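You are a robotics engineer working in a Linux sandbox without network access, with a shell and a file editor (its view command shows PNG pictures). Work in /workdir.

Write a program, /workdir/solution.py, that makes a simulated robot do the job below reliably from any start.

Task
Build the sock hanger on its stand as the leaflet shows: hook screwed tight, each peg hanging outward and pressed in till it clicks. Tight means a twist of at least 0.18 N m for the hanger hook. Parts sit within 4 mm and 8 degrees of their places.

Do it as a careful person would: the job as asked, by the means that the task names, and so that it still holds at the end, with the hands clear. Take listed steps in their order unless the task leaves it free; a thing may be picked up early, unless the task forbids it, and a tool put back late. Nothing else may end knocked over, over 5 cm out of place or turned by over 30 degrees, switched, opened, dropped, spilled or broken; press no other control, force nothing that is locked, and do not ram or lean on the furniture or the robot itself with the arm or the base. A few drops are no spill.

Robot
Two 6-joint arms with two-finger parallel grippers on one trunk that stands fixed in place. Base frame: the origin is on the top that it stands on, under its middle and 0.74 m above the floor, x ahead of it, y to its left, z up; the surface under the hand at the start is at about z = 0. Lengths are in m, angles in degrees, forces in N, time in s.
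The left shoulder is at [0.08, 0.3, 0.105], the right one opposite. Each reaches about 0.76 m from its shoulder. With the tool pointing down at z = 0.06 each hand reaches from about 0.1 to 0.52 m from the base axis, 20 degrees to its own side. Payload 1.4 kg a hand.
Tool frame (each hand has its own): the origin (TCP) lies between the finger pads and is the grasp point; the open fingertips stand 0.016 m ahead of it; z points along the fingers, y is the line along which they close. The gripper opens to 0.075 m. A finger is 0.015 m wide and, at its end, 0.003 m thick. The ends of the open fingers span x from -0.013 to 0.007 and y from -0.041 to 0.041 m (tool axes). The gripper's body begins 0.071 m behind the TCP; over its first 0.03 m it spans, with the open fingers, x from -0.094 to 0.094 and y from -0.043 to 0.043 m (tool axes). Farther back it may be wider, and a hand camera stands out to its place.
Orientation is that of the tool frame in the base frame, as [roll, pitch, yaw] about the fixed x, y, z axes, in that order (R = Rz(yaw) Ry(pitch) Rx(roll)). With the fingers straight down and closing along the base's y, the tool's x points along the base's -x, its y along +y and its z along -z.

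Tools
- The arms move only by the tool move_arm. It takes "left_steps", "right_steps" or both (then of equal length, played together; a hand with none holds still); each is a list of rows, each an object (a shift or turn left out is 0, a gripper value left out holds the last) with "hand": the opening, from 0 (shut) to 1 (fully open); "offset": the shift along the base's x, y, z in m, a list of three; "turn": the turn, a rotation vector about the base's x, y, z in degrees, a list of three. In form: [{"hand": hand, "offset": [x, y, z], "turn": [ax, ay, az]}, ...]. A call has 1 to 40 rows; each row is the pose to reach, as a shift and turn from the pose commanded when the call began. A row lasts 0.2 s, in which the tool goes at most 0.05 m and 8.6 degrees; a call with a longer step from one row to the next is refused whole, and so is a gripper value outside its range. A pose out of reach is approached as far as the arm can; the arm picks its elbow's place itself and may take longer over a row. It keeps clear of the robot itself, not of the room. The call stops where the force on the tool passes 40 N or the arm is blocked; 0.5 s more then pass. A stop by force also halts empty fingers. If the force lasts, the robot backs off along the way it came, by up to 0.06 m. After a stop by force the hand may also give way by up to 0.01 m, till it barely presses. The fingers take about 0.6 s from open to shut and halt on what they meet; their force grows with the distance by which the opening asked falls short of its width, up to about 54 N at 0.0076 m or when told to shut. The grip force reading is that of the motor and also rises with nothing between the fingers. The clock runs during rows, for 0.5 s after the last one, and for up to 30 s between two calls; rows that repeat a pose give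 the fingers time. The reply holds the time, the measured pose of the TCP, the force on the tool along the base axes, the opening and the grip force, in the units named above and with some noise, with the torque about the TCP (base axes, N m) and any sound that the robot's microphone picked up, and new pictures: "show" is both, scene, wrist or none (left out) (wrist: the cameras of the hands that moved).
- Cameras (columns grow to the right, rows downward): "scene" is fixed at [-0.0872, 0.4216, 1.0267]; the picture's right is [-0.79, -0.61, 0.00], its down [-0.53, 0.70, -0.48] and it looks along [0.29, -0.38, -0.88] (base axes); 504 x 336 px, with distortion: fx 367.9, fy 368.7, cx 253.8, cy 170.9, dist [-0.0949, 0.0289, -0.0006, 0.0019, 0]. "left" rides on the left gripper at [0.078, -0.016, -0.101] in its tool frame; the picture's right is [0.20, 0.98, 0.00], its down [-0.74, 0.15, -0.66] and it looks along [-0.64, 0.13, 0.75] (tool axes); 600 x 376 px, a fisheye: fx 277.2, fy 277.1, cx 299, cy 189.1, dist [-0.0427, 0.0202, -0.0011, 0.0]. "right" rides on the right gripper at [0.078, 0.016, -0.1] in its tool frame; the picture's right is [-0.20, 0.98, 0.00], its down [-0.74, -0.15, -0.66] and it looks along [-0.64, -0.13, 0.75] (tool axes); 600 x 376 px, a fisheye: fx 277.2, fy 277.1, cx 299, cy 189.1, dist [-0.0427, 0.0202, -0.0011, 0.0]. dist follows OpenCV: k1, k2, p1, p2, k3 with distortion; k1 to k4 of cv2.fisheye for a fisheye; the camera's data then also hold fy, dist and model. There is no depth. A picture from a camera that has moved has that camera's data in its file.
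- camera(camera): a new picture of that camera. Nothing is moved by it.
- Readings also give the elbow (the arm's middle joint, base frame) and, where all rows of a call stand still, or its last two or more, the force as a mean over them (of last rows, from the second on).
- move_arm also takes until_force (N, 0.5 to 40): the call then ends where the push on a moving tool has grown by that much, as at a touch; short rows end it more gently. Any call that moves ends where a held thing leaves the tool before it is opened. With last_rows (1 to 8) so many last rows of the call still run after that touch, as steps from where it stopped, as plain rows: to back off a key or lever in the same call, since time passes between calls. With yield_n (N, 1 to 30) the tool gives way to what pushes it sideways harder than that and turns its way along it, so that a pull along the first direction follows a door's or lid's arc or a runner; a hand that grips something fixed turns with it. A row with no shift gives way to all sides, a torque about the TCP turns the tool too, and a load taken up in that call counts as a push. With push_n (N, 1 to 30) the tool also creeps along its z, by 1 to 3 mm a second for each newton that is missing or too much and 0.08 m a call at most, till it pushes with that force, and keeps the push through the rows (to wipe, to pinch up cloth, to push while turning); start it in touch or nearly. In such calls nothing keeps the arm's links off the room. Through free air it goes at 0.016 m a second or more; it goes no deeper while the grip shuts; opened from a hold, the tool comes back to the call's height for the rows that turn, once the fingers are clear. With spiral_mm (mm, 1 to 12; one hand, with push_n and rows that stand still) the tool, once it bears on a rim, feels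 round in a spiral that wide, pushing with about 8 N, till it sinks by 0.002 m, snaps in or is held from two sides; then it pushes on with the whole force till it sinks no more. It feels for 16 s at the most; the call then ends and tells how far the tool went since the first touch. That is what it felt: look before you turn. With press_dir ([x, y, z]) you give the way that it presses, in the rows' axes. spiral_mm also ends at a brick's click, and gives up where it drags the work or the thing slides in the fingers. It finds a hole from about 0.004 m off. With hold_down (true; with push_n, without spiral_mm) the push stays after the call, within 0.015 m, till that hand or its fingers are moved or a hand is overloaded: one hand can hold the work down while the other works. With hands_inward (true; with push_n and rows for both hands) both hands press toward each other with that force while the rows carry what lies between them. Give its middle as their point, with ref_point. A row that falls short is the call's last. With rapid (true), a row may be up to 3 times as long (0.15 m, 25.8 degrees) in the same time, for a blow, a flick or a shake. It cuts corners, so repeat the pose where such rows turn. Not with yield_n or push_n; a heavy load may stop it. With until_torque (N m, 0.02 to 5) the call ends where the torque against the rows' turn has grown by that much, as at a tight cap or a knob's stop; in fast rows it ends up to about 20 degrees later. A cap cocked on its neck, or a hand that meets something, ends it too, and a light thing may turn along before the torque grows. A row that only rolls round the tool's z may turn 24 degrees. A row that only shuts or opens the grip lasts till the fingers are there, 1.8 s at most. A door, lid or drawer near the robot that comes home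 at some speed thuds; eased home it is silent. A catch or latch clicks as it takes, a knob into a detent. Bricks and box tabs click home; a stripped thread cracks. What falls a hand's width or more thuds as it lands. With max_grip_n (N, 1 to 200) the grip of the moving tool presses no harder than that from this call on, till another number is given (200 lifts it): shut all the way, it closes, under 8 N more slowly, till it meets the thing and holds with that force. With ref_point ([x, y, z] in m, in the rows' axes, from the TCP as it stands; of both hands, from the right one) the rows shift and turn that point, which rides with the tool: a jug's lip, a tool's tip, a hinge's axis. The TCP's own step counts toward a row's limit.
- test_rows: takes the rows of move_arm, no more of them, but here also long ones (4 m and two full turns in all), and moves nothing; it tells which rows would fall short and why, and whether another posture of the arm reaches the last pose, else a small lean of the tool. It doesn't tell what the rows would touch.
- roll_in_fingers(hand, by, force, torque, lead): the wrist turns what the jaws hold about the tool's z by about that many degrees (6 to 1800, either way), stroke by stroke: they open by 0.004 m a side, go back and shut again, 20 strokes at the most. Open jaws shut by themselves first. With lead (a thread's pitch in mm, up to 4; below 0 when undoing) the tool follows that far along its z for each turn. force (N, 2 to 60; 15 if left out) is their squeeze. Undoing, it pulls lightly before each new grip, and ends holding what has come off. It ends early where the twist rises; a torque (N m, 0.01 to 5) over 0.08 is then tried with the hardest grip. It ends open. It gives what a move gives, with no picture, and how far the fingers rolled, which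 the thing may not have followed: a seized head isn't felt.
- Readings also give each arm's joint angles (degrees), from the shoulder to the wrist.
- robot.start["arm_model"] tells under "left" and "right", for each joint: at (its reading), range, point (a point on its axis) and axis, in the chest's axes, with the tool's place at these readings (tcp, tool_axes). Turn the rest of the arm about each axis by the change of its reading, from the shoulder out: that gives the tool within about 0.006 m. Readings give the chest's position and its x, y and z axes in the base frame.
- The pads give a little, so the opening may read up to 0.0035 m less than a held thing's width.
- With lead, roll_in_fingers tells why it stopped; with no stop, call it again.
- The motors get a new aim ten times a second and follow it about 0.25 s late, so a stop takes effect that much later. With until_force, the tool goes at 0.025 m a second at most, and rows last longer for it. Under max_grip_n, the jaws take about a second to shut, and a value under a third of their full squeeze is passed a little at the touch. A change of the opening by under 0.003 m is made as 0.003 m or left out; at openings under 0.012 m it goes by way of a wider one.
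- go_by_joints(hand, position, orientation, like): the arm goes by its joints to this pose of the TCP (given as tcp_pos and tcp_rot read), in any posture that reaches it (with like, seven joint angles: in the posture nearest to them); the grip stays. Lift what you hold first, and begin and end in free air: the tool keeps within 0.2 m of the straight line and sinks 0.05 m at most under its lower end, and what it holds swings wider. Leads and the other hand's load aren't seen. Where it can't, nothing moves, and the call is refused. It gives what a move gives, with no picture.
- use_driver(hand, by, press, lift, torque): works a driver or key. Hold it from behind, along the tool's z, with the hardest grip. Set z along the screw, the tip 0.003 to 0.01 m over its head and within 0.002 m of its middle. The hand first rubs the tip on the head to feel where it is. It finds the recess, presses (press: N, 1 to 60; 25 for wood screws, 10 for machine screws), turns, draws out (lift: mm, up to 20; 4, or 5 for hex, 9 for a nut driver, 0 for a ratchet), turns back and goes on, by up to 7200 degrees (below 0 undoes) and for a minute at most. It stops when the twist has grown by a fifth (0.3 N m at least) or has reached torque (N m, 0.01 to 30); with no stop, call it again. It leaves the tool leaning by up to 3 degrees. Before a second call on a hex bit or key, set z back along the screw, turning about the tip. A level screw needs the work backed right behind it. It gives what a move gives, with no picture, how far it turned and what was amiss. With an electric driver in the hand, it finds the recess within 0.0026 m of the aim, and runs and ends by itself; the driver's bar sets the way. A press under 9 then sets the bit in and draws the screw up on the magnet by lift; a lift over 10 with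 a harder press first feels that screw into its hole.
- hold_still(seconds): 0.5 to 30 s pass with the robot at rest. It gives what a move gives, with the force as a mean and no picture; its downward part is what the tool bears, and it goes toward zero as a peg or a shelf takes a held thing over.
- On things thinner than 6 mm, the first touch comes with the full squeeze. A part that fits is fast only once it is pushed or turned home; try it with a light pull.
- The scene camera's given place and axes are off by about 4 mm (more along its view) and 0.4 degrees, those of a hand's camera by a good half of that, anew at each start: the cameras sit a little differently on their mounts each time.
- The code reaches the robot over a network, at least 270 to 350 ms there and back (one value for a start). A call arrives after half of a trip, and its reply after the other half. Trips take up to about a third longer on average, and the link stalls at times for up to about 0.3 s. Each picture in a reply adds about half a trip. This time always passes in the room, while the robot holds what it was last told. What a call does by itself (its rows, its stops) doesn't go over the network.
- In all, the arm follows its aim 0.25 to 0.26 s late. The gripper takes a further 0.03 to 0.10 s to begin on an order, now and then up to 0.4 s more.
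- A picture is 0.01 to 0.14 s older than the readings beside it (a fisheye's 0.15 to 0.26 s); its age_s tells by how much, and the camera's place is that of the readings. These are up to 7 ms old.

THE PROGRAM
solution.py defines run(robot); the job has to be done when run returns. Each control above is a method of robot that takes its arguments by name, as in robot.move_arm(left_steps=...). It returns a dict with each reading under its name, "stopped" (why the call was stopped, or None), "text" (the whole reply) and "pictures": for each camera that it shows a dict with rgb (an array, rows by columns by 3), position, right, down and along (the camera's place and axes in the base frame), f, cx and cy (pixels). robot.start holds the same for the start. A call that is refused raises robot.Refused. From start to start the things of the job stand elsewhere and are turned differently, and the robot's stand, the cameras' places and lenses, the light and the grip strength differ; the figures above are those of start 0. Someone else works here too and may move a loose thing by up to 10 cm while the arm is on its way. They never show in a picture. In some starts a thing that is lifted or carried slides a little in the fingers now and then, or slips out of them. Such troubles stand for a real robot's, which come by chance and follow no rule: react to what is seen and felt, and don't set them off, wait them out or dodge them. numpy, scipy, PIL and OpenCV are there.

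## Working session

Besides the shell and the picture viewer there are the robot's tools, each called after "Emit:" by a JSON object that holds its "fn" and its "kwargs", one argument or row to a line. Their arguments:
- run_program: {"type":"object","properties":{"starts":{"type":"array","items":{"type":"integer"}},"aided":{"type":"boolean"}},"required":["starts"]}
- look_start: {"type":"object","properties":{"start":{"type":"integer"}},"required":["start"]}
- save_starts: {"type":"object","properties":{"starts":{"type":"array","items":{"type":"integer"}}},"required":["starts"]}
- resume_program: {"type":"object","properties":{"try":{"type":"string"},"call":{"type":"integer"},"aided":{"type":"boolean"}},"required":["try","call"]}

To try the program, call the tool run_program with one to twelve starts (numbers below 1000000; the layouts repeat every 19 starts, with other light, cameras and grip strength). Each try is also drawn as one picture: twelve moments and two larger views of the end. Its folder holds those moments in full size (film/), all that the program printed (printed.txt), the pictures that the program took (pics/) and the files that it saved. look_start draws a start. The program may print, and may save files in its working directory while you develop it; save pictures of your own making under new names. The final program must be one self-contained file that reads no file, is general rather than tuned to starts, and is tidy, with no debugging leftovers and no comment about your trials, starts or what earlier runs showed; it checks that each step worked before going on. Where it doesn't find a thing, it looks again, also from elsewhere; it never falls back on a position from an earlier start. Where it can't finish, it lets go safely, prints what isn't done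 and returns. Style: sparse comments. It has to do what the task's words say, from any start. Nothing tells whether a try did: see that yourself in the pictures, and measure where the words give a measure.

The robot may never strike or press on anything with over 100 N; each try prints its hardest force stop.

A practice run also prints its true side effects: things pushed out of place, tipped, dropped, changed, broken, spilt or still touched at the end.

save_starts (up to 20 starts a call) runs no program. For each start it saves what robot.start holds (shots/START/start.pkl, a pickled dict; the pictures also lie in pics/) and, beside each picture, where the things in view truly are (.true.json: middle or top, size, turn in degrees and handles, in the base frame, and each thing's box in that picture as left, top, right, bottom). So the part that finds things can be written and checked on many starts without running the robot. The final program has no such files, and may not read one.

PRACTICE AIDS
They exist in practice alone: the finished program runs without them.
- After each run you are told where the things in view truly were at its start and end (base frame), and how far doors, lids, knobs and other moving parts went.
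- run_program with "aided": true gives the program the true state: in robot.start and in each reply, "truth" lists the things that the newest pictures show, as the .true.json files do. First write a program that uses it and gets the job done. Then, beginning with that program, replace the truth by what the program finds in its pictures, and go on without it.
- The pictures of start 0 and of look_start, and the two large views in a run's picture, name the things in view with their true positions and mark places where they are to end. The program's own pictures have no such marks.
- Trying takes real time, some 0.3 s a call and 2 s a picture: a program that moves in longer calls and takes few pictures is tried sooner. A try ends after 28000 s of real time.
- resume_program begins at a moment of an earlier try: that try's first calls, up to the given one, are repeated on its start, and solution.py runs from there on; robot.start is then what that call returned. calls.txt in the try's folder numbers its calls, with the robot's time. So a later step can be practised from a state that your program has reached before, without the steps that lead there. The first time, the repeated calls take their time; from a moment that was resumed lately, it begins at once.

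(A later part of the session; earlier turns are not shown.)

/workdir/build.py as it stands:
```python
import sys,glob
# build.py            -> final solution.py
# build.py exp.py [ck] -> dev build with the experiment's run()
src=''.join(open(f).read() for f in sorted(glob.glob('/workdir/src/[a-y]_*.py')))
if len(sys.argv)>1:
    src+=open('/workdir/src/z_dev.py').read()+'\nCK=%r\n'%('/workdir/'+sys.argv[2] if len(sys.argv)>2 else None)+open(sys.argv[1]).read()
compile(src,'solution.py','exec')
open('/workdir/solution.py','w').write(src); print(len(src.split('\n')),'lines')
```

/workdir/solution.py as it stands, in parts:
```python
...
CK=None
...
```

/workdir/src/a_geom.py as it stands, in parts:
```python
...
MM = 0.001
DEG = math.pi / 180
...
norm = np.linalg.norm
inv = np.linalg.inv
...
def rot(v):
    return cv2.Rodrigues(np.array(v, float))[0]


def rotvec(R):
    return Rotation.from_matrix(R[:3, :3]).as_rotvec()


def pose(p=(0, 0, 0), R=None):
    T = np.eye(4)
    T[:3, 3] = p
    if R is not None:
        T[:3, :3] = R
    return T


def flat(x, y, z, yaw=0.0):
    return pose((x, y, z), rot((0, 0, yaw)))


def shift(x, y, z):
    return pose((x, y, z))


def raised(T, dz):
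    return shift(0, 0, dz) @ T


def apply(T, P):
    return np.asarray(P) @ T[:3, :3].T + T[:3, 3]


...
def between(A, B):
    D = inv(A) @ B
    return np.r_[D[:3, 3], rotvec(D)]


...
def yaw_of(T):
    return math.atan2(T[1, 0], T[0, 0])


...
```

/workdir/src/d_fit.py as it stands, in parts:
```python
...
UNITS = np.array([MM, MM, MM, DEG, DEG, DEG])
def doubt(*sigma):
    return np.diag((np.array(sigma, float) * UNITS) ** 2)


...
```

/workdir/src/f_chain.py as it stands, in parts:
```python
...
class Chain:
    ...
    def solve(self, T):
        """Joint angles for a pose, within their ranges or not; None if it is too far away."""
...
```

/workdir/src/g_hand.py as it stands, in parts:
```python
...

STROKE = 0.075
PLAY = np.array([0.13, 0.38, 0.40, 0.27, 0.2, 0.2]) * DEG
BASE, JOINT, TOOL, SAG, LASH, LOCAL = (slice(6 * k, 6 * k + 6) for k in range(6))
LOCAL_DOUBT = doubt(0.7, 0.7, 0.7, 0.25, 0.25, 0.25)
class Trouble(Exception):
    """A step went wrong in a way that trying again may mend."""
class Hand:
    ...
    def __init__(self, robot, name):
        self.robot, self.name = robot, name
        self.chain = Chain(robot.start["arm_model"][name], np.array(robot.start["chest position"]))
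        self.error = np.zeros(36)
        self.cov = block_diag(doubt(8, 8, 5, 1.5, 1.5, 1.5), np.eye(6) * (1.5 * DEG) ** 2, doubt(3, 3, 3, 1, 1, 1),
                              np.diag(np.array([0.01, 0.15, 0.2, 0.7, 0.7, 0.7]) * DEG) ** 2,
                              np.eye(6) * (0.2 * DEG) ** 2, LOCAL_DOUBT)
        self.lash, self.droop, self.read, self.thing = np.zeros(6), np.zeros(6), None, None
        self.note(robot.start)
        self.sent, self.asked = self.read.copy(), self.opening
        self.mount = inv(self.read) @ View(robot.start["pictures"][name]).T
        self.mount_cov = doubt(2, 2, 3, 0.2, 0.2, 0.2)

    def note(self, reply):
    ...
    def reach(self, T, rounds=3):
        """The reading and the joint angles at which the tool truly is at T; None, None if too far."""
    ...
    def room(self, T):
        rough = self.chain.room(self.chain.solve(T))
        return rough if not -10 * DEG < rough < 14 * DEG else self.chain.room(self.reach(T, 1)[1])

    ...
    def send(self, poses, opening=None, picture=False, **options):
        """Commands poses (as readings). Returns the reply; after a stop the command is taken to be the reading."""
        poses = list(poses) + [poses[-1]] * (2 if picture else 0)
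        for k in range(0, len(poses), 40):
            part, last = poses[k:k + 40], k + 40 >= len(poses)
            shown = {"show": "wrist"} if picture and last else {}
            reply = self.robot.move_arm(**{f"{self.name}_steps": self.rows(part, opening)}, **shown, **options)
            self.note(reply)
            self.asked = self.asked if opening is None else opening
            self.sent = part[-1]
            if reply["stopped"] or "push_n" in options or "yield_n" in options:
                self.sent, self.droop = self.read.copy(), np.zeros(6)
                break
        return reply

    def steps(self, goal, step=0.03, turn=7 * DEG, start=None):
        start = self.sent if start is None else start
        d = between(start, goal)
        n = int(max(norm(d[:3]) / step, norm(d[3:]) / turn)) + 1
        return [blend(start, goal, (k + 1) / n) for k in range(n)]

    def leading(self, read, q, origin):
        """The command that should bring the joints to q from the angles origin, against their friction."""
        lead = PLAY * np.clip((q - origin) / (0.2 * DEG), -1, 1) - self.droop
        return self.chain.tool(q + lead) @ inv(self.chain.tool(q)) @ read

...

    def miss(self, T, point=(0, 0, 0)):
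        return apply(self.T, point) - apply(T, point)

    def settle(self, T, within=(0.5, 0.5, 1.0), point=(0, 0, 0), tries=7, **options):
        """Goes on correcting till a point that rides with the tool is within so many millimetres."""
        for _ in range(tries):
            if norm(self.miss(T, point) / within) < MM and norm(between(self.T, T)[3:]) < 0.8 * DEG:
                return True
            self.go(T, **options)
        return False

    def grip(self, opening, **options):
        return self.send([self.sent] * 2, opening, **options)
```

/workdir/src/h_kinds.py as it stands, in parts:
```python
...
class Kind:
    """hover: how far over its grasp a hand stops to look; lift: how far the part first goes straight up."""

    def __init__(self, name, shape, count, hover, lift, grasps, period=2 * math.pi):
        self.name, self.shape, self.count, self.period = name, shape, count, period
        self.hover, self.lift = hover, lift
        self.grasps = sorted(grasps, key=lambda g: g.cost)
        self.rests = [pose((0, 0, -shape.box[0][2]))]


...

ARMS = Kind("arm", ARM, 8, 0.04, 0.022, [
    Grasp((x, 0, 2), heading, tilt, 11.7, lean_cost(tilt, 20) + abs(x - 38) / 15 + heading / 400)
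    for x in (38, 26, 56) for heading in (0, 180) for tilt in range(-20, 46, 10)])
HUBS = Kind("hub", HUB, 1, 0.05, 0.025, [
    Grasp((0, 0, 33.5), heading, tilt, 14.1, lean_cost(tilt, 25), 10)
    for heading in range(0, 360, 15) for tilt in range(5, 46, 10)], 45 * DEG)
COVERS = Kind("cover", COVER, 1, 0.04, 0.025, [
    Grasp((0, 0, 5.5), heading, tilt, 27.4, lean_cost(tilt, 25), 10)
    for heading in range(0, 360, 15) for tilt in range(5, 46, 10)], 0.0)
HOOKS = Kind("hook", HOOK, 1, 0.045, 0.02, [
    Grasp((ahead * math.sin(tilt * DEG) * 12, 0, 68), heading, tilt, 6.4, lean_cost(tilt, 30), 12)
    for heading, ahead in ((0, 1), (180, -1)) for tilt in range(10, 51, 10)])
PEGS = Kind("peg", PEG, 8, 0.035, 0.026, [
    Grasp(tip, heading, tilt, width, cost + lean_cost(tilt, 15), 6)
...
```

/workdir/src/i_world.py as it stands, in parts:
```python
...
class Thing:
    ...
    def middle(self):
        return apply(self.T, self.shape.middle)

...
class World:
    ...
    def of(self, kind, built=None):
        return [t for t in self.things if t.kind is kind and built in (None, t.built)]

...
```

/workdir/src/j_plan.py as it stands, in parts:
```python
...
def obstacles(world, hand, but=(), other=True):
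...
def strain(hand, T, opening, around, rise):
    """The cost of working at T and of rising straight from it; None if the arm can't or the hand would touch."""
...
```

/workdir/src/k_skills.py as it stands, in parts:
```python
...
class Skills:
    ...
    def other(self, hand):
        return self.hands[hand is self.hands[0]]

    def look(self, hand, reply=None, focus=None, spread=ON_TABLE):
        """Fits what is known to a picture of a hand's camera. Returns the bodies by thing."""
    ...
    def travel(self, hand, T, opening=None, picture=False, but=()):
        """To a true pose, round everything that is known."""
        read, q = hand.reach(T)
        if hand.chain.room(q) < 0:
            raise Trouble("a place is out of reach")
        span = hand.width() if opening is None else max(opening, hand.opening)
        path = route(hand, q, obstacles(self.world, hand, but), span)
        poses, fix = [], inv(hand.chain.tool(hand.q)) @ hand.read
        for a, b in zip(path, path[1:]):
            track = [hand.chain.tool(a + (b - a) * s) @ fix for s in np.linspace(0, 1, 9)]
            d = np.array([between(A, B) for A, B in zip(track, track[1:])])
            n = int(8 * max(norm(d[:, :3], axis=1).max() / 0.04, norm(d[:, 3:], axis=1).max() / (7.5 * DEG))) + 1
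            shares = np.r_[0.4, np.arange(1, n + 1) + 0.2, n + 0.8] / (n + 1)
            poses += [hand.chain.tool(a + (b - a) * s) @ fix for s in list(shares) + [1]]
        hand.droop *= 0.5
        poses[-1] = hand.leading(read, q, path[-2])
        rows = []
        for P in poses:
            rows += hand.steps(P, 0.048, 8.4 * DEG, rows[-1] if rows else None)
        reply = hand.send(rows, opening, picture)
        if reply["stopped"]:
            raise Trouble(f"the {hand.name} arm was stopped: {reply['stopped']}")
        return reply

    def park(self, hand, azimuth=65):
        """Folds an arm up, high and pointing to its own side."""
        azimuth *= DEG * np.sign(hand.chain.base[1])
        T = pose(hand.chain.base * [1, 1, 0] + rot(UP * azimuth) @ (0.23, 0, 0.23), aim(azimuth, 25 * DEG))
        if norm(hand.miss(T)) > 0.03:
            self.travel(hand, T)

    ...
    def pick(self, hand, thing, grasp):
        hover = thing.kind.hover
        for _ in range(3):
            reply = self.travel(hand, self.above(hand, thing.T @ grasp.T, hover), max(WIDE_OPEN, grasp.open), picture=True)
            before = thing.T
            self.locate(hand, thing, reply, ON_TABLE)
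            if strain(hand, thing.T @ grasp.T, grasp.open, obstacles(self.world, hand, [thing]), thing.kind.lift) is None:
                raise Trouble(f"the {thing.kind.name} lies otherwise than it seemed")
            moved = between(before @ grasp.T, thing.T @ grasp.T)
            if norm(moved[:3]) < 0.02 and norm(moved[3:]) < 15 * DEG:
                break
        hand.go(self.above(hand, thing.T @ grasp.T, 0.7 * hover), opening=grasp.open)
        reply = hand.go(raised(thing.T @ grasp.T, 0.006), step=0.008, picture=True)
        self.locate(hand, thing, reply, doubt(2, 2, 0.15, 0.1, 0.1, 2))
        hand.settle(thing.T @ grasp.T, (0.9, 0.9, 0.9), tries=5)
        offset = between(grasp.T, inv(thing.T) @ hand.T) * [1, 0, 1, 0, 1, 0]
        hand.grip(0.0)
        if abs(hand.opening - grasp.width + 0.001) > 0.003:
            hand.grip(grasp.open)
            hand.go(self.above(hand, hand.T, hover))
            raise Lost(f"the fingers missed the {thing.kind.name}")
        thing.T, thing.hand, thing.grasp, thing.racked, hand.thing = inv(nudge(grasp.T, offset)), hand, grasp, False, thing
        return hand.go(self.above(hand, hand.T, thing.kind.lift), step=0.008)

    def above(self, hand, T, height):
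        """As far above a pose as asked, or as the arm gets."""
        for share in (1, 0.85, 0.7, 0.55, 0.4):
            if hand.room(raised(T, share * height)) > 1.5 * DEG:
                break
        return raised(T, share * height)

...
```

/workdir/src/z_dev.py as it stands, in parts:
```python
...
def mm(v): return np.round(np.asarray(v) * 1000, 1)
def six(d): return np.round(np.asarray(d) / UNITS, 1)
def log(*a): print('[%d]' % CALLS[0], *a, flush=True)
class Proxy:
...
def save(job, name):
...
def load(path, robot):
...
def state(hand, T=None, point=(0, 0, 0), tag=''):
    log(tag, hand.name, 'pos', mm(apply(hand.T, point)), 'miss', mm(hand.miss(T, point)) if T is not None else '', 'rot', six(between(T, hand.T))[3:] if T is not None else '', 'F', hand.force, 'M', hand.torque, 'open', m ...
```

Emit:
{"fn": "run_program", "kwargs": {
  "starts": [3,4]
}}

```text
start 3: the program ran to its end; ended at 68 s after 49 calls; force stops 0; side effects: none; picture: runs/007_start3/film.png
truly, at the start (base frame, m): hanger hub middle [0.234, -0.413, 0.031], turned -98.0 degrees; hub cover middle [0.404, -0.509, 0.009], turned -126.0 degrees; hanger arm middle [0.271, 0.171, 0.008], turned -106.0 degrees; hanger arm middle [0.329, 0.208, 0.008], turned -81.0 degrees; hanger arm middle [0.385, 0.181, 0.008], turned -90.0 degrees; hanger arm middle [0.473, 0.25, 0.008], turned -84.0 degrees; hanger arm middle [0.187, 0.316, 0.008], turned -105.0 degrees; hanger arm middle [0.321, 0.341, 0.008], turned -112.0 degrees; hanger arm middle [0.39, 0.327, 0.008], turned -104.0 degrees; hanger arm middle [0.454, 0.381, 0.008], turned -96.0 degrees; hanger hook middle [0.593, -0.284, 0.054], turned -87.0 degrees; sock peg middle [0.361, -0.25, 0.042], turned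 -87.0 degrees; sock peg middle [0.411, -0.247, 0.042], turned -87.0 degrees; sock peg middle [0.461, -0.245, 0.042], turned -87.0 degrees; sock peg middle [0.511, -0.243, 0.042], turned -87.0 degrees; sock peg middle [0.364, -0.322, 0.042], turned -87.0 degrees
truly, at the end (base frame, m): hub cover middle [0.404, -0.509, 0.009], turned -126.0 degrees; hanger arm middle [0.271, 0.171, 0.008], turned -106.0 degrees; hanger arm middle [0.329, 0.208, 0.008], turned -81.0 degrees; hanger arm middle [0.385, 0.181, 0.008], turned -90.0 degrees; hanger arm middle [0.473, 0.25, 0.008], turned -84.0 degrees; hanger arm middle [0.187, 0.316, 0.008], turned -105.0 degrees; hanger arm middle [0.321, 0.341, 0.008], turned -112.0 degrees; hanger arm middle [0.39, 0.327, 0.008], turned -104.0 degrees; hanger arm middle [0.454, 0.381, 0.008], turned -96.0 degrees; hanger hook middle [0.593, -0.284, 0.054], turned -87.0 degrees; sock peg middle [0.361, -0.25, 0.042], turned -87.0 degrees; sock peg middle [0.411, -0.247, 0.042], turned -87.0 degrees; sock peg middle [0.461, -0.245, 0.042], turned -87.0 degrees; sock peg middle [0.511, -0.243, 0.042], turned -87.0 degrees; sock peg middle [0.364, -0.322, 0.042], turned -87.0 degrees; sock peg middle [0.414, -0.319, 0.042], turned -87.0 degrees
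]
[10] --- g 0.6 1 [ 1.5 -0.6 -0.9 -0.4  0.2  0.1]
[11] [ 0.8 -0.7 -1.2 -0.2  0.3 -0. ] cmd [-0.9  0.3  0.6  0.2 -0.1 -0. ]
[12] [-0.7  0.5 -0.9  0.  -0.2 -0. ] cmd [-1.4  0.8  1.3  0.4 -0.2 -0. ]
[13] [-0.8  0.5 -0.6  0.2 -0.1  0. ] cmd [-1.   0.4  1.9  0.3 -0.1  0. ]
[14] [-0.7  0.2  2.1  0.1 -0.1  0. ] cmd [-0.5  0.1  2.3  0.2 -0.1 -0. ]
[15] [-0.6  0.2  2.   0.2 -0.2  0. ] cmd [-0.1  0.   1.   0.1 -0.  -0. ]
[16] down 3 [-0.5 -0.3  1.2  0.1  0.1 -0.1]
[17] down 3 [-0.3 -0.3  2.1 -0.   0.1 -0.1]
[18] --- g 1 3 [ 0.3 -0.7  1.3  0.2 -0.   0.1]
[19] [ 0.5 -0.6  1.3  0.1 -0.  -0.1] cmd [-0.3  0.7 -1.3 -0.2  0.  -0.1]
[20] [-1.8  0.9 -1.1 -0.4  0.2 -0. ] cmd [-0.8  1.3 -2.5 -0.3  0.   0. ]
[21] [ 0.4  0.3 -0.8  0.2  0.  -0.2] cmd [ 1.   0.5 -1.4  0.  -0.1  0.1]
[22] [-0.2  0.4 -1.5  0.   0.1 -0.1] cmd [ 0.5  0.2 -0.5 -0.2 -0.2  0.2]
[23] [-0.3 -0.1 -1.3 -0.1 -0.2  0.3] cmd [ 0.7 -0.2  1.  -0.2 -0.2  0.3]
[24] down 8 [ 0.2 -0.3  1.8 -0.1 -0.2  0.4]
[25] down 8 [ 0.9 -0.2 -0.1 -0.1 -0.2  0.4]
[26] --- g 1 1 [-0.5 -1.2  0.8 -0.1 -0.1  0.1]
[27] [-0.1 -0.1  0.3 -0.1  0.   0.1] cmd [ 0.5  1.2 -0.8  0.1  0.1 -0.1]
[28] [ 0.3  0.4 -1.   0.2 -0.1 -0.3] cmd [ 0.6  1.3 -1.   0.2  0.  -0.2]
[29] [ 0.3 -0.3 -0.6  0.  -0.1 -0. ] cmd [0.2 0.9 0.  0.1 0.1 0.1]
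[30] [-0.2  0.5  0.1  0.  -0.1  0.1] cmd [-0.1  1.2  0.7  0.   0.2  0.1]
[31] [-0.7  0.9  0.2  0.2  0.3  0.1] cmd [ 0.1  0.7  0.6 -0.   0.3  0.1]
[32] down 1 [-0.4  0.2  2.3  0.1  0.3 -0. ]
[33] down 1 [-0.4  0.1  1.3  0.   0.6  0. ]
[34] --- g 0.6 1 [-1.7 -1.  -1.3 -0.1  0.1 -0. ]
[35] [-0.5 -0.6 -0.1  0.2  0.1 -0.1] cmd [ 1.   0.6  0.8  0.1 -0.1  0. ]
[36] [ 0.5  0.5  0.4  0.1 -0.1 -0.1] cmd [ 1.3  1.   0.8 -0.  -0.1  0.1]
[37] [ 0.7  0.1  0.5  0.1 -0.1 -0.1] cmd [ 1.   0.7  0.5 -0.1 -0.1  0.1]
[38] [ 0.8  0.1  0.1 -0.1 -0.1  0.2] cmd [ 0.5  0.6  0.2 -0.2 -0.   0.2]
[39] [ 0.3  0.3  0.1 -0.1 -0.1  0.3] cmd [ 0.   0.6  0.1 -0.1  0.   0.1]
[40] down 3 [-0.6  0.1 -2.7 -0.4  0.4 -0.1]
[41] down 3 [-0.5  0.1 -1.3 -0.3  0.4 -0.1]
[42] --- g 1 3 [ 0.1  0.3  0.2 -0.2  0.4 -0.2]
[43] [ 0.2  0.1 -1.2  0.1 -0.3  0.2] cmd [-0.1 -0.3 -0.2  0.2 -0.4  0.2]
[44] [-0.8 -0.5  0.3  0.  -0.2  0.2] cmd [-0.2 -0.4  1.1  0.1 -0.2 -0. ]
[45] [-0.5  0.   0.9  0.  -0.2 -0.2] cmd [ 0.6  0.   0.8  0.1  0.  -0.3]
[46] [ 0.6  0.2 -0.3  0.2  0.2 -0.2] cmd [ 1.1  0.  -0.1  0.1  0.2 -0.1]
[47] [ 0.1  0.9  1.  -0.2  0.3 -0. ] cmd [ 0.6 -0.2  0.2 -0.1 -0.   0.1]
[48] down 8 [ 0.8 -0.6 -1.  -0.2  0.5 -0.1]
[49] down 8 [ 1.  -0.2 -0.5 -0.3  0.4 -0. ]

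start 4: the program ran to its end; ended at 69 s after 49 calls; force stops 0; side effects: none; picture: runs/007_start4/film.png
truly, at the start (base frame, m): hanger hub middle [0.252, -0.29, 0.031], turned -78.0 degrees; hub cover middle [0.412, -0.419, 0.009], turned -106.0 degrees; hanger arm middle [0.269, 0.276, 0.008], turned -119.0 degrees; hanger arm middle [0.345, 0.225, 0.008], turned -95.0 degrees; hanger arm middle [0.496, 0.216, 0.008], turned -72.0 degrees; hanger arm middle [0.431, 0.286, 0.008], turned -99.0 degrees; hanger arm middle [0.222, 0.458, 0.008], turned -55.0 degrees; hanger arm middle [0.335, 0.443, 0.008], turned -83.0 degrees; hanger arm middle [0.391, 0.427, 0.008], turned -102.0 degrees; hanger arm middle [0.487, 0.406, 0.008], turned -90.0 degrees; hanger hook middle [0.567, -0.26, 0.054], turned -90.0 degrees; sock peg middle [0.336, -0.217, 0.042], turned -90.0 degrees; sock peg middle [0.386, -0.216, 0.042], turned -90.0 degrees; sock peg middle [0.436, -0.216, 0.042], turned -90.0 degrees; sock peg middle [0.486, -0.216, 0.042], turned -90.0 degrees; sock peg middle [0.337, -0.289, 0.042], turned -90.0 degrees
truly, at the end (base frame, m): hanger hub middle [0.252, -0.29, 0.031], turned -78.0 degrees; hub cover middle [0.412, -0.419, 0.009], turned -106.0 degrees; hanger arm middle [0.269, 0.276, 0.008], turned -119.0 degrees; hanger arm middle [0.345, 0.225, 0.008], turned -95.0 degrees; hanger arm middle [0.496, 0.216, 0.008], turned -72.0 degrees; hanger arm middle [0.431, 0.286, 0.008], turned -99.0 degrees; hanger arm middle [0.222, 0.458, 0.008], turned -55.0 degrees; hanger arm middle [0.335, 0.443, 0.008], turned -83.0 degrees; hanger arm middle [0.391, 0.427, 0.008], turned -102.0 degrees; hanger arm middle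 [0.487, 0.406, 0.008], turned -90.0 degrees; hanger hook middle [0.567, -0.26, 0.054], turned -90.0 degrees; sock peg middle [0.336, -0.217, 0.042], turned -90.0 degrees; sock peg middle [0.386, -0.216, 0.042], turned -90.0 degrees; sock peg middle [0.436, -0.216, 0.042], turned -90.0 degrees; sock peg middle [0.486, -0.216, 0.042], turned -90.0 degrees; sock peg middle [0.337, -0.289, 0.042], turned -90.0 degrees
 --- g 0.6 1 [ 1.1 -1.5  0.3 -0.6  0.1 -0. ]
[11] [ 0.2 -1.  -0.2 -0.2  0.   0. ] cmd [-0.7  0.9 -0.2  0.3 -0.1  0. ]
[12] [-0.3 -0.2 -0.  -0.1  0.1  0.1] cmd [-0.8  1.5 -0.   0.5 -0.1  0. ]
[13] [-0.3  0.1  0.1  0.3 -0.1  0.1] cmd [-0.6  1.6  0.   0.5 -0.2 -0. ]
[14] [-0.5 -0.3  0.2  0.2 -0.1  0. ] cmd [-0.4  1.5 -0.   0.3 -0.1 -0.1]
[15] [-0.7  0.1  0.2  0.3 -0.   0.1] cmd [-0.1  1.7 -0.1  0.2 -0.  -0.1]
[16] down 3 [ 0.1  1.6  1.   0.3 -0.1  0.1]
[17] down 3 [-0.2  1.8 -0.8  0.2  0.1  0.1]
[18] --- g 1 3 [ 0.1 -0.8  0.1  0.5 -0.2 -0.4]
[19] [-0.3  0.2  0.1 -0.3  0.3  0.3] cmd [-0.1  0.8 -0.1 -0.5  0.2  0.4]
[20] [ 0.5  0.3 -0.8 -0.2  0.1  0.2] cmd [ 0.2  0.6 -0.1 -0.1 -0.1  0.1]
[21] [-0.1  0.2 -0.4 -0.1  0.1 -0. ] cmd [-0.3  0.4  0.7  0.  -0.1 -0.1]
[22] [-0.1  0.1  0.3  0.1 -0.   0. ] cmd [-0.3  0.2  1.2  0.1 -0.2 -0.1]
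[23] [ 0.1  0.4 -0.2  0.  -0.1 -0. ] cmd [-0.2  0.1  0.9  0.  -0.2 -0.1]
[24] down 8 [-0.4 -0.3 -0.1 -0.   0.  -0. ]
[25] down 8 [ 0.2  0.3  0.3 -0.   0.  -0. ]
[26] --- g 1 1 [-0.9  0.3  1.5 -0.2 -0.2 -0.1]
[27] [ 0.2 -0.2  0.6 -0.2 -0.2 -0.2] cmd [ 0.9 -0.3 -1.5  0.2  0.2  0.1]
[28] [-0.6 -0.1 -0.2  0.3  0.4  0.3] cmd [ 0.7 -0.1 -2.   0.4  0.5  0.3]
[29] [ 0.4 -0.1 -1.   0.3  0.2 -0.1] cmd [ 1.2  0.  -1.8  0.1  0.1 -0. ]
[30] [ 0.1  0.3 -0.6  0.   0.1  0.1] cmd [ 0.8  0.1 -0.7 -0.2 -0.1  0.1]
[31] [ 1.1 -1.5 -1.8 -0.2 -0.1 -0.1] cmd [ 0.7 -0.2 -0.1 -0.2 -0.3 -0. ]
[32] down 1 [ 0.9 -0.1 -0.6 -0.3  0.1  0.1]
[33] down 1 [ 1.1 -0.  -1.5 -0.3  0.1 -0. ]
[34] --- g 0.6 1 [ 0.7  1.   0.7  0.3 -0.2 -0.3]
[35] [-0.5 -0.5  0.1 -0.2  0.1  0.1] cmd [-0.4 -0.6 -0.4 -0.2  0.1  0.2]
[36] [-0.3 -0.6  0.3 -0.1  0.   0.1] cmd [-0.2 -0.3 -0.5 -0.   0.1  0.1]
[37] [-0.3 -0.7 -0.2 -0.1  0.1  0.1] cmd [ 0.   0.1 -0.7 -0.   0.1  0. ]
[38] [-0.4  0.1 -0.8 -0.1  0.1  0.2] cmd [ 0.2  0.5 -0.7  0.  -0.  -0. ]
[39] [ 0.4 -0.  -1.5  0.  -0.  -0.2] cmd [ 0.4  0.4 -0.2  0.1 -0.1 -0.1]
[40] down 3 [ 0.7 -0.2 -1.7 -0.1  0.1 -0.2]
[41] down 3 [-0.2  0.2 -1.5 -0.2  0.2 -0.1]
[42] --- g 1 3 [ 1.5  0.4 -0.6 -0.4 -0.   0. ]
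[43] [-0.3 -0.8  0.8  0.1 -0.1 -0. ] cmd [-1.5 -0.4  0.6  0.4  0.  -0. ]
[44] [-1.6  0.3  0.9  0.2  0.1  0.2] cmd [-1.1  0.4 -0.1  0.4  0.1  0. ]
[45] [-0.6 -0.5  0.9  0.3  0.   0. ] cmd [ 0.5  0.  -1.   0.1  0.  -0.2]
[46] [-0.   0.2 -0.7 -0.2  0.1  0. ] cmd [ 1.1  0.5 -1.9 -0.2 -0.  -0.2]
[47] [ 0.9  0.2 -0.7 -0.  -0.1  0. ] cmd [ 1.2  0.3 -1.2 -0.  -0.1 -0.2]
[48] down 8 [ 1.8  0.8  0.3 -0.1 -0.   0. ]
[49] down 8 [ 1.8  0.4 -2.2 -0.3  0.2  0. ]
```

```bash
cd /workdir && paste <(cut -c1-100 runs/007_start3/printed.txt) <(cut -c1-100 runs/007_start4/printed.txt) | column -t -s$'\t'
```

```text
bash: column: command not found
```

```bash
cd /workdir
python3 - <<'EOF'
import re
p='src/g_hand.py'; s=open(p).read()
s=s.replace("PLAY = np.array([0.13, 0.38, 0.40, 0.27, 0.2, 0.2]) * DEG\n","")
s=s.replace("self.lash, self.droop, self.read","self.lash, self.trim, self.read")
s=s.replace("self.sent, self.droop = self.read.copy(), np.zeros(6)","self.sent, self.trim = self.read.copy(), np.zeros(6)")
a=s.index("    def leading("); b=s.index("    def miss(")
s=s[:a]+'''    def command(self, T):
        """What to command for a true pose, allowing for how the arm has lately fallen short."""
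        read, q = self.reach(T)
        if self.chain.room(q) < -0.5 * DEG:
            raise Trouble("a place is out of reach")
        return pose(read[:3, 3] + self.trim[:3], rot(self.trim[3:]) @ read[:3, :3])

    def go(self, T, step=0.02, touching=False, **options):
        """Straight to a true pose."""
        self.trim *= math.exp(-norm(self.miss(T)) / 0.05)
        reply = self.send(self.steps(self.command(T), step), **options)
        if not touching and not reply["stopped"]:
            short = np.r_[-self.miss(T), rotvec(T[:3, :3] @ self.T[:3, :3].T)]
            self.trim = np.clip(self.trim + 0.7 * short, -TRIM, TRIM)
        return reply

    def wiggle(self, T, radius, point, twist=0.0, turns=3, **options):
        """Circles round a pose, first wider and then closer again, turning to and fro about a point of the tool."""
        poses, centre, start = [], pose(apply(T, point)), self.command(T) @ inv(T)
        for s in np.arange(1, 6 * turns + 1) / (6 * turns):
            size, a = math.sin(math.pi * s ** 1.5) ** 0.7 if s < 1 else 0.0, 2 * math.pi * turns * s
            move = flat(size * radius * math.cos(a), size * radius * math.sin(a), 0, size * twist * math.sin(1.5 * a))
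            poses.append(start @ centre @ move @ inv(centre) @ T)
        return self.send(self.steps(poses[0]) + poses[1:], **options)

'''+s[b:]
s=s.replace("STROKE = 0.075\n","STROKE = 0.075\nTRIM = np.array([3, 3, 4, 0.8, 0.8, 0.8]) * UNITS\n")
a=s.index("    def settle("); b=s.index("    def grip(")
s=s[:a]+'''    def settle(self, T, within, point=(0, 0, 0), tries=5):
        """Goes on correcting till a point that rides with the tool is within so many millimetres."""
        for _ in range(tries):
            if norm(self.miss(T, point) / within) < MM and norm(between(self.T, T)[3:]) < 0.9 * DEG:
                return
            self.go(T)

'''+s[b:]
open(p,'w').write(s)

p='src/k_skills.py'; s=open(p).read()
s=s.replace("""        hand.droop *= 0.5
        poses[-1] = hand.leading(read, q, path[-2])
""","""        hand.trim[:] = 0
        poses[-1] = read
""")
s=s.replace("hand.settle(thing.T @ grasp.T, (0.9, 0.9, 0.9), tries=5)","hand.settle(thing.T @ grasp.T, (1.2, 1.2, 1.2), tries=4)")
open(p,'w').write(s)

p='src/h_kinds.py'; s=open(p).read()
s=s.replace('''    """hover: how far over its grasp a hand stops to look; lift: how far the part first goes straight up."""

    def __init__(self, name, shape, count, hover, lift, grasps, period=2 * math.pi):
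        self.name, self.shape, self.count, self.period = name, shape, count, period
        self.hover, self.lift = hover, lift
''','''    """hover: how far over its grasp a hand stops to look; lift: how far the part first goes straight up;
    entry: how far over its place it may first catch; tip: the point of it that has to find the way in."""

    def __init__(self, name, shape, count, hover, lift, entry, tip, grasps, period=2 * math.pi):
        self.name, self.shape, self.count, self.period = name, shape, count, period
        self.hover, self.lift, self.entry, self.tip = hover, lift, entry, np.array(tip)
''')
s=s.replace('ARM, 8, 0.04, 0.022, [','ARM, 8, 0.04, 0.022, 0.0112, (0.003, 0, 0), [')
s=s.replace('HUB, 1, 0.05, 0.025, [','HUB, 1, 0.05, 0.025, 0.0138, (0, 0, 0), [')
s=s.replace('COVER, 1, 0.04, 0.025, [','COVER, 1, 0.04, 0.025, 0.030, (0, 0, 0), [')
s=s.replace('HOOK, 1, 0.045, 0.02, [','HOOK, 1, 0.045, 0.02, 0.012, (0, 0, 0), [')
s=s.replace('PEG, 8, 0.035, 0.026, [','PEG, 8, 0.035, 0.026, 0.010, (0, 0, -0.01), [')
s=s.replace("for x in (38, 26, 56) for heading","for x in (38, 26, 56, 12, 70) for heading")
open(p,'w').write(s)
EOF
cat > src/l_job.py <<'EOF'


# ---------------------------------------------------------------- the job

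SEATED = doubt(1, 1, 1.5, 1.5, 1.5, 1.5)


class Job(Skills):
    def hub(self):
        return self.world.of(HUBS)[0].T

    def options(self, hand, T, grasps, rise, but):
        around = obstacles(self.world, hand, but, False)
        costs = [strain(hand, T @ g.T, g.open, around, rise) for g in grasps]
        return {g: c + 0.2 * abs(hand.chain.solve(T @ g.T)[5]) for g, c in zip(grasps, costs) if c is not None}

    def choose(self, thing, goals):
        kind, best = thing.kind, (math.inf,)
        for hand in self.hands:
            picks = self.options(hand, thing.T, kind.grasps, kind.lift, [thing])
            picks = dict(sorted(picks.items(), key=lambda p: p[0].cost + p[1])[:40])
            for k, goal in enumerate(goals):
                for g, c in self.options(hand, goal, list(picks), kind.entry + 0.01, [thing]).items():
                    if c + picks[g] + g.cost < best[0]:
                        best = c + picks[g] + g.cost, hand, g, k
        return best

    def seat(self, hand, place, attempts=3):
        """Lowers the held part into its place; place() tells where that now is."""
        thing = hand.thing
        kind = thing.kind

        def tool(dz):
            return raised(place() @ inv(thing.T), dz)

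        def height(reply):
            self.look(hand, reply)
            log('   part off', six(between(place(), hand.T @ thing.T)), 'F', hand.force)
            return (apply(hand.T @ thing.T, kind.tip) - apply(place(), kind.tip))[2]

        height(self.travel(hand, self.above(hand, tool(kind.entry), 0.012), picture=True))
        for _ in range(attempts):
            height(hand.go(tool(kind.entry + 0.004), picture=True))
            hand.settle(tool(kind.entry + 0.004), (0.6, 0.6, 2.5), apply(thing.T, kind.tip))
            state(hand, tool(kind.entry + 0.004), apply(thing.T, kind.tip))
            level = kind.entry
            for _ in range(8):
                target = tool(max(level - 0.006, -0.002))
                now = height(hand.go(target, 0.002, True, picture=True))
                if now > max(level - 0.003, 0.0012):
                    log('wiggle')
                    now = height(hand.wiggle(target, 0.002, apply(thing.T, kind.tip), 1.5 * DEG, picture=True))
                if now < 0.0012:
                    return True
                if now > level - 0.002:
                    break
                level = now
        return False

    def release(self, hand):
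        thing = hand.thing
        T = hand.T @ thing.T
        hand.send([hand.read], None)
        hand.grip(thing.grasp.open)
        thing.T, thing.hand, hand.thing = T, None, None
        reply = hand.go(self.above(hand, hand.T, 0.03), 0.01, picture=True)
        body = self.look(hand, reply, thing, SEATED)[thing]
        thing.cov = body.left
        return thing
EOF
cat > exp/e3.py <<'EOF'
def run(robot):
    robot=Proxy(robot)
    job=load(CK,robot); job.__class__=Job; w=job.world
    for h in job.hands: h.trim=np.zeros(6); h.note(robot.start)
    hub=w.of(HUBS)[0]
    goals=[w.stand.T@flat(0,0,.07,a*90*DEG) for a in range(4)]
    c,hand,g,k=job.choose(hub,goals); log(c,hand.name,g.name,k)
    job.pick(hand,hub,g)
    log('seat',job.seat(hand,lambda: w.stand.T@flat(0,0,.07,k*90*DEG)))
    job.release(hand); hub.built=True; log('final',six(between(goals[k],hub.T)))
    job.park(hand)
    save(job,'hub')
    todo=list(range(8))
    while todo:
        def place(k): return flat(*job.hub()[:2,3],0.09,yaw_of(job.hub())+k*45*DEG)@shift(.03,0,0)
        t0=time.time()
        for arm in sorted(w.of(ARMS,False),key=lambda t:norm(t.middle()-w.stand.middle())):
            best=job.choose(arm,[place(k) for k in todo])
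            if len(best)>1: break
        else: log('no plan'); break
        c,hand,g,k=best; k=todo.pop(k); log('ARM',mm(arm.middle()),c,hand.name,g.name,k,'%.1fs'%(time.time()-t0))
        job.park(job.other(hand))
        job.pick(hand,arm,g)
        log('seat',job.seat(hand,lambda: place(k)))
        job.release(hand); arm.built=True; log('final',six(between(place(k),arm.T)))
        save(job,'arm')
        if len(todo)==5: break
EOF
python3 build.py exp/e3.py runs/005_start0/ck_0020.pkl
```

```text
1596 lines
```

Emit:
{"fn": "resume_program", "kwargs": {
  "try": "005_start0",
  "call": 20
}}

```text
start 0: the program crashed; ended at 222 s after 58 calls; force stops 0; side effects: none; picture: runs/008_start0/film.png
truly, at the start (base frame, m): hanger hub middle [0.234, -0.458, 0.031], turned -65.0 degrees; hub cover middle [0.383, -0.424, 0.009], turned -115.0 degrees; hanger arm middle [0.144, 0.115, 0.008], turned -81.0 degrees; hanger arm middle [0.218, 0.207, 0.008], turned -100.0 degrees; hanger arm middle [0.342, 0.169, 0.008], turned -70.0 degrees; hanger arm middle [0.405, 0.166, 0.008], turned -101.0 degrees; hanger arm middle [0.198, 0.368, 0.008], turned -78.0 degrees; hanger arm middle [0.281, 0.329, 0.008], turned -69.0 degrees; hanger arm middle [0.385, 0.335, 0.008], turned -87.0 degrees; hanger arm middle [0.495, 0.372, 0.008], turned -112.0 degrees; hanger hook middle [0.448, -0.275, 0.054], turned -89.0 degrees; sock peg middle [0.218, -0.234, 0.042], turned -89.0 degrees; sock peg middle [0.268, -0.233, 0.042], turned -89.0 degrees; sock peg middle [0.318, -0.232, 0.042], turned -89.0 degrees; sock peg middle [0.368, -0.231, 0.042], turned -89.0 degrees; sock peg middle [0.219, -0.306, 0.042], turned -89.0 degrees
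truly, at the end (base frame, m): hanger hub middle [0.38, 0.02, 0.101], turned 0.0 degrees; hub cover middle [0.383, -0.424, 0.009], turned -115.0 degrees; hanger arm middle [0.144, 0.115, 0.008], turned -81.0 degrees; hanger arm middle [0.218, 0.207, 0.008], turned -100.0 degrees; hanger arm middle [0.457, 0.021, 0.097], turned 1.0 degrees; hanger arm middle [0.434, -0.033, 0.097], turned -45.0 degrees; hanger arm middle [0.198, 0.368, 0.008], turned -78.0 degrees; hanger arm middle [0.281, 0.329, 0.008], turned -69.0 degrees; hanger arm middle [0.385, 0.335, 0.008], turned -87.0 degrees; hanger arm middle [0.495, 0.372, 0.008], turned -112.0 degrees; hanger hook middle [0.448, -0.275, 0.054], turned -89.0 degrees; sock peg middle [0.318, -0.232, 0.042], turned -89.0 degrees; sock peg middle [0.368, -0.231, 0.042], turned -89.0 degrees; sock peg middle [0.319, -0.304, 0.042], turned -89.0 degrees; sock peg middle [0.369, -0.303, 0.042], turned -89.0 degrees
ye [ 0.1 -0.   0.2  0.1 -0.   0.2] stand:0.88/306 leaf:0.63/128 rack:0.95/20 hub:0.81/413 arm:0.89/219 *arm:0.75/107[ 0.2 -0.1 -0.8 -0.1 0.2 -0. ] 0.3s
[65]    part off [-1.1  1.5 22.   0.4  0.2 -0.4] F [ 1.9 -1.4  0.5]
[66] look left eye [ 0.1 -0.1  0.2  0.   0.  -0. ] stand:0.90/294 leaf:0.66/121 rack:0.93/16 hub:0.82/431 arm:0.88/217 *arm:0.68/90[ 0.1 -0. -0.3 -0.  0.1 -0.1] 0.2s
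[66]    part off [-1.3  1.2 13.   0.7  0.4  0. ] F [-0.4 -0.4 -0.3]
[68]  left pos [408.6  20.8 105.1] miss [-0.1  0.1 -0.1] rot [ 0.1 -0.2  0. ] F [ 2.9 -2.8  0.6] M [0.03 0.   0.  ] open 11.2 room 30
[69] look left eye [ 0.5 -0.5 -0.1  0.1  0.1 -0. ] stand:0.91/285 leaf:0.66/115 rack:0.98/18 hub:0.84/442 arm:0.86/207 *arm:0.71/91[-0.1 0.1 0.1 0. -0. -0. ] 0.3s
[69]    part off [ 0.2 -0.1  9.3 -0.1 -0.3  0. ] F [0.4 0.  0.7]
[69] wiggle
[70] look left eye [-0.3 -0.1  0.1  0.1 -0.  -0. ] stand:0.91/281 leaf:0.65/113 rack:0.98/16 hub:0.81/452 arm:0.85/216 *arm:0.69/87[ 0.  0.1 -0.1 0.  0.1 -0.1] 0.2s
[70]    part off [0.6 0.4 7.4 0.  0.1 0.1] F [-2.4  1.6 -0.3]
[71] look left eye [ 0.1 -0.  -0.  -0.   0.   0. ] stand:0.90/272 leaf:0.64/107 rack:0.92/16 hub:0.83/474 arm:0.83/215 *arm:0.81/66[-0.2 0.  0.1 -0. -0. -0.1] 0.2s
[71]    part off [ 1.6  0.2  1.9  0.1 -0.   0.1] F [ 0.  -0.4  0.9]
[72] look left eye [-0.3  0.2  0.1 -0.  -0.   0. ] stand:0.89/270 leaf:0.63/106 rack:0.99/16 hub:0.83/482 arm:0.85/212 *arm:0.86/60[-0.1 0.1 0.2 -0. -0.2 0. ] 0.2s
[72]    part off [ 2.3  0.3 -0.8 -0.1 -0.3  0.1] F [ 1.5 -2.4  1.8]
[72] seat True
[75] look left eye [-0.1  0.2 -0.3 -0.   0.  -0. ] stand:0.91/295 leaf:0.64/125 rack:0.95/20 hub:0.83/367 arm:0.89/219 arm:0.80/194[-0.4 0.1 -0.2 0.1 0.4 0.1] 0.2s
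[75] final [ 1.6  0.  -0.7 -0.1  0.1  0.5]
[75] CHECKPOINT arm real 357s sim 205.2
[75] ARM [213.8 206.3   6.9] 0.5256363532017547 right ((38, 0, 2), 0, 30) 7 0.8s
[78] look right eye [ 1.2  0.7  1.  -0.   0.1  0. ] stand:0.86/31 leaf:0.54/42 arm:0.79/229[ 0.1 0.6 0.  0. -0.  0.2] 0.3s
Traceback (most recent call last):
  File "solution.py", line 1591, in run
    job.pick(hand,arm,g)
    ~~~~~~~~^^^^^^^^^^^^
  File "solution.py", line 1402, in pick
    raise Trouble(f"the {thing.kind.name} lies otherwise than it seemed")
<run_path>.Trouble: the arm lies otherwise than it seemed
```

```bash
cd /workdir && sed 's/stand:[^ ]* //; s/leaf:[^ ]* //; s/rack:[^ ]* //' runs/008_start0/printed.txt | cut -c1-180 | head -70
```

```text
[20] 0.14361661954681593 right ((0, 0, 33.5), 285, 25) 1
[21] look right eye [ 7.7 -2.9  1.8 -0.1  0.9  0. ] peg:0.00/1 peg:0.12/8 hub:0.76/733[ 0.1 -2.5 -0. -0.  0. -0. ] 0.4s
[23] look right eye [ 0.4 -0.3  0.3  0.   0.1  0.1] hub:0.76/617[ 0.1 -0.1 0. -0.  0. -0.1] 0.3s
[27] look right eye [ 0.9 -0.   0.4  0.   0.  -0.1] hook:0.79/190 peg:0.85/28 *hub:0.75/594[-0.5 0.1 -0.4 0.3 -0.1 0.5] 0.4s
[27]    part off [-2.8  1.9 24.6  0.3  0.4 -0.6] F [-1.3 -1.3 -2.9]
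[28] look right eye [ 0.5 -0.1  0.   0.1  0.  -0. ] hook:0.82/191 peg:0.88/9 *hub:0.78/592[-0.  0. -0.  0.1 -0.1 0. ] 0.2s
[28]    part off [-2.3  2.1 13.8  0.4  0.7 -0.3] F [-0.2 -0.2 -0.3]
[33]  right pos [375.7  20.9  85.9] miss [-0.2  0.6 -1.9] rot [-0.1  0.1  0. ] F [1.9 0.8 0.7] M [-0.04 -0.02 -0.02] open 13.0 room 24
[34] look right eye [ 0.2  0.9  0.  -0.1  0.  -0.1] hook:0.80/176 *hub:0.77/589[ 0.1 0. -0.1 0.  0.  0.1] 0.2s
[34]    part off [ 0.4  1.3  6.5  0.2 -0.1 -0. ] F [1.9 1.3 0.1]
[35] look right eye [-0.5 -0.1  0.1  0.  -0.1  0.1] hook:0.79/172 *hub:0.78/592[ 0.1 0. -0.1 0.1 -0.1 -0. ] 0.2s
[35]    part off [-0.8  0.4  0.8  0.1  0.1 -0.2] F [-5.6 -6.4 -4.8]
[35] seat True
[38] look right eye [ 0.4 -0.2 -0.1  0.   0.1 -0. ] hook:0.83/191 peg:0.83/6 hub:0.77/724[-0.4 0.5 0.1 -0.1 -0.1 -0.1] 0.2s
[38] final [-0.7  0.8  0.8  0.1 -0.  -0.1]
[39] CHECKPOINT hub real 180s sim 119.9
[39] ARM [400.  165.1   7.3] 0.8157500474667585 left ((38, 0, 2), 0, 30) 5 0.5s
[40] look left eye [ 4.5 -3.6 -2.  -0.1 -0.2 -0.4] hub:0.57/134 arm:0.77/254[-0.9 -1.6 -0.  0.  0.  0.5] 0.6s
[42] look left eye [ 0.4  0.6 -0.1 -0.3  0.1  0.2] arm:0.78/220[-0.4 0.5 0.1 0. -0. -0.1] 0.2s
[46] look left eye [-0.5 -2.2  1.1  0.   0.1  0.3] hub:0.80/446 hook:0.82/186 peg:0.66/296 peg:0.76/304 peg:0.70/303 *arm:0.69/111[ 0.3 -0.1 1.5 -0.  3.6 -0. ] 0.5s
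[46]    part off [-0.6 -4.2 24.8  0.5  7.2 -0.9] F [ 0.8 -1.7  0.2]
[47] look left eye [ 1.   1.1 -0.5  0.1  0.1 -0.1] hub:0.78/494 hook:0.81/185 peg:0.60/261 peg:0.73/307 peg:0.68/306 peg:0.74/234 *arm:0.68/90[-0.  0.  0.2 -0.2 -0.2 0.3] 0.5s
[47]    part off [ 0.4  0.1 11.5  0.8  0.6 -0. ] F [ 2.2 -2.4  1.9]
[52]  left pos [398.9  -3.6 105.4] miss [ 0.1 -0.2  0.2] rot [-0.1 -0.1 -0.1] F [-0.3  0.   0.2] M [ 0.    0.   -0.01] open 10.8 room 48
[53] look left eye [ 0.1  0.8  0.3 -0.1  0.1  0.2] hub:0.81/507 hook:0.80/186 peg:0.61/256 peg:0.74/306 peg:0.72/305 peg:0.76/230 *arm:0.63/74[ 0.5 0.1 0.3 -0.1 -0.4 0.3] 0.2s
[53]    part off [-0.3  1.   5.9  0.6 -0.7 -0.8] F [ 1.1 -0.2  1.1]
[54] look left eye [ 0.5  0.1  0.7  0.   0.1 -0.1] hub:0.77/506 hook:0.79/186 peg:0.63/234 peg:0.75/306 peg:0.66/305 peg:0.74/222 *arm:0.73/53[-0.4 -0.1 -0.2 -0.  0.4 -0.1] 0.3s
[54]    part off [ 0.8  0.5  1.9  0.3  0.3 -0.4] F [-0.2 -0.1  0.9]
[55] look left eye [-0.2 -0.1 -0.2 -0.  -0.  -0. ] hub:0.79/506 hook:0.76/186 peg:0.59/228 peg:0.73/306 peg:0.66/305 peg:0.81/214 *arm:0.77/48[-0.2 -0.1 -0. -0.  0.3 -0.1] 0.2s
[55]    part off [ 1.2  0.6 -0.3  0.4  0.2 -0.3] F [ 1.8 -1.4  1.6]
[55] seat True
[58] look left eye [ 0.5  0.3 -0.1  0.1  0.1  0. ] hub:0.81/399 hook:0.80/186 peg:0.60/260 peg:0.76/306 peg:0.69/305 arm:0.77/177[-0.5 0. -0.3 0.5 0.1 -0.1] 0.2s
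[58] final [ 1.1  0.5 -0.5  0.9  0.2 -0.5]
[58] CHECKPOINT arm real 270s sim 163.4
[58] ARM [337.9 168.9   7.1] 0.7988122338997912 left ((38, 0, 2), 0, 30) 6 0.3s
[59] look left eye [ 0.4 -0.8  1.   0.1 -0.   0. ] hub:0.55/102 arm:0.00/6 arm:0.76/255[ 0.2 -0.6 -0.  0.  0.  0. ] 0.5s
[61] look left eye [ 0.2 -0.1  0.2  0.  -0.1  0. ] arm:0.77/222[-0.3 -0.2 0.  0.  0.  0.1] 0.2s
[65] look left eye [ 0.1 -0.   0.2  0.1 -0.   0.2] hub:0.81/413 arm:0.89/219 *arm:0.75/107[ 0.2 -0.1 -0.8 -0.1 0.2 -0. ] 0.3s
[65]    part off [-1.1  1.5 22.   0.4  0.2 -0.4] F [ 1.9 -1.4  0.5]
[66] look left eye [ 0.1 -0.1  0.2  0.   0.  -0. ] hub:0.82/431 arm:0.88/217 *arm:0.68/90[ 0.1 -0. -0.3 -0.  0.1 -0.1] 0.2s
[66]    part off [-1.3  1.2 13.   0.7  0.4  0. ] F [-0.4 -0.4 -0.3]
[68]  left pos [408.6  20.8 105.1] miss [-0.1  0.1 -0.1] rot [ 0.1 -0.2  0. ] F [ 2.9 -2.8  0.6] M [0.03 0.   0.  ] open 11.2 room 30
[69] look left eye [ 0.5 -0.5 -0.1  0.1  0.1 -0. ] hub:0.84/442 arm:0.86/207 *arm:0.71/91[-0.1 0.1 0.1 0. -0. -0. ] 0.3s
[69]    part off [ 0.2 -0.1  9.3 -0.1 -0.3  0. ] F [0.4 0.  0.7]
[69] wiggle
[70] look left eye [-0.3 -0.1  0.1  0.1 -0.  -0. ] hub:0.81/452 arm:0.85/216 *arm:0.69/87[ 0.  0.1 -0.1 0.  0.1 -0.1] 0.2s
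[70]    part off [0.6 0.4 7.4 0.  0.1 0.1] F [-2.4  1.6 -0.3]
[71] look left eye [ 0.1 -0.  -0.  -0.   0.   0. ] hub:0.83/474 arm:0.83/215 *arm:0.81/66[-0.2 0.  0.1 -0. -0. -0.1] 0.2s
[71]    part off [ 1.6  0.2  1.9  0.1 -0.   0.1] F [ 0.  -0.4  0.9]
[72] look left eye [-0.3  0.2  0.1 -0.  -0.   0. ] hub:0.83/482 arm:0.85/212 *arm:0.86/60[-0.1 0.1 0.2 -0. -0.2 0. ] 0.2s
[72]    part off [ 2.3  0.3 -0.8 -0.1 -0.3  0.1] F [ 1.5 -2.4  1.8]
[72] seat True
[75] look left eye [-0.1  0.2 -0.3 -0.   0.  -0. ] hub:0.83/367 arm:0.89/219 arm:0.80/194[-0.4 0.1 -0.2 0.1 0.4 0.1] 0.2s
[75] final [ 1.6  0.  -0.7 -0.1  0.1  0.5]
[75] CHECKPOINT arm real 357s sim 205.2
[75] ARM [213.8 206.3   6.9] 0.5256363532017547 right ((38, 0, 2), 0, 30) 7 0.8s
[78] look right eye [ 1.2  0.7  1.  -0.   0.1  0. ] arm:0.79/229[ 0.1 0.6 0.  0. -0.  0.2] 0.3s
Traceback (most recent call last):
  File "solution.py", line 1591, in run
    job.pick(hand,arm,g)
    ~~~~~~~~^^^^^^^^^^^^
  File "solution.py", line 1402, in pick
    raise Trouble(f"the {thing.kind.name} lies otherwise than it seemed")
<run_path>.Trouble: the arm lies otherwise than it seemed
```

View /workdir/runs/008_start0/ov/0072_left.jpg

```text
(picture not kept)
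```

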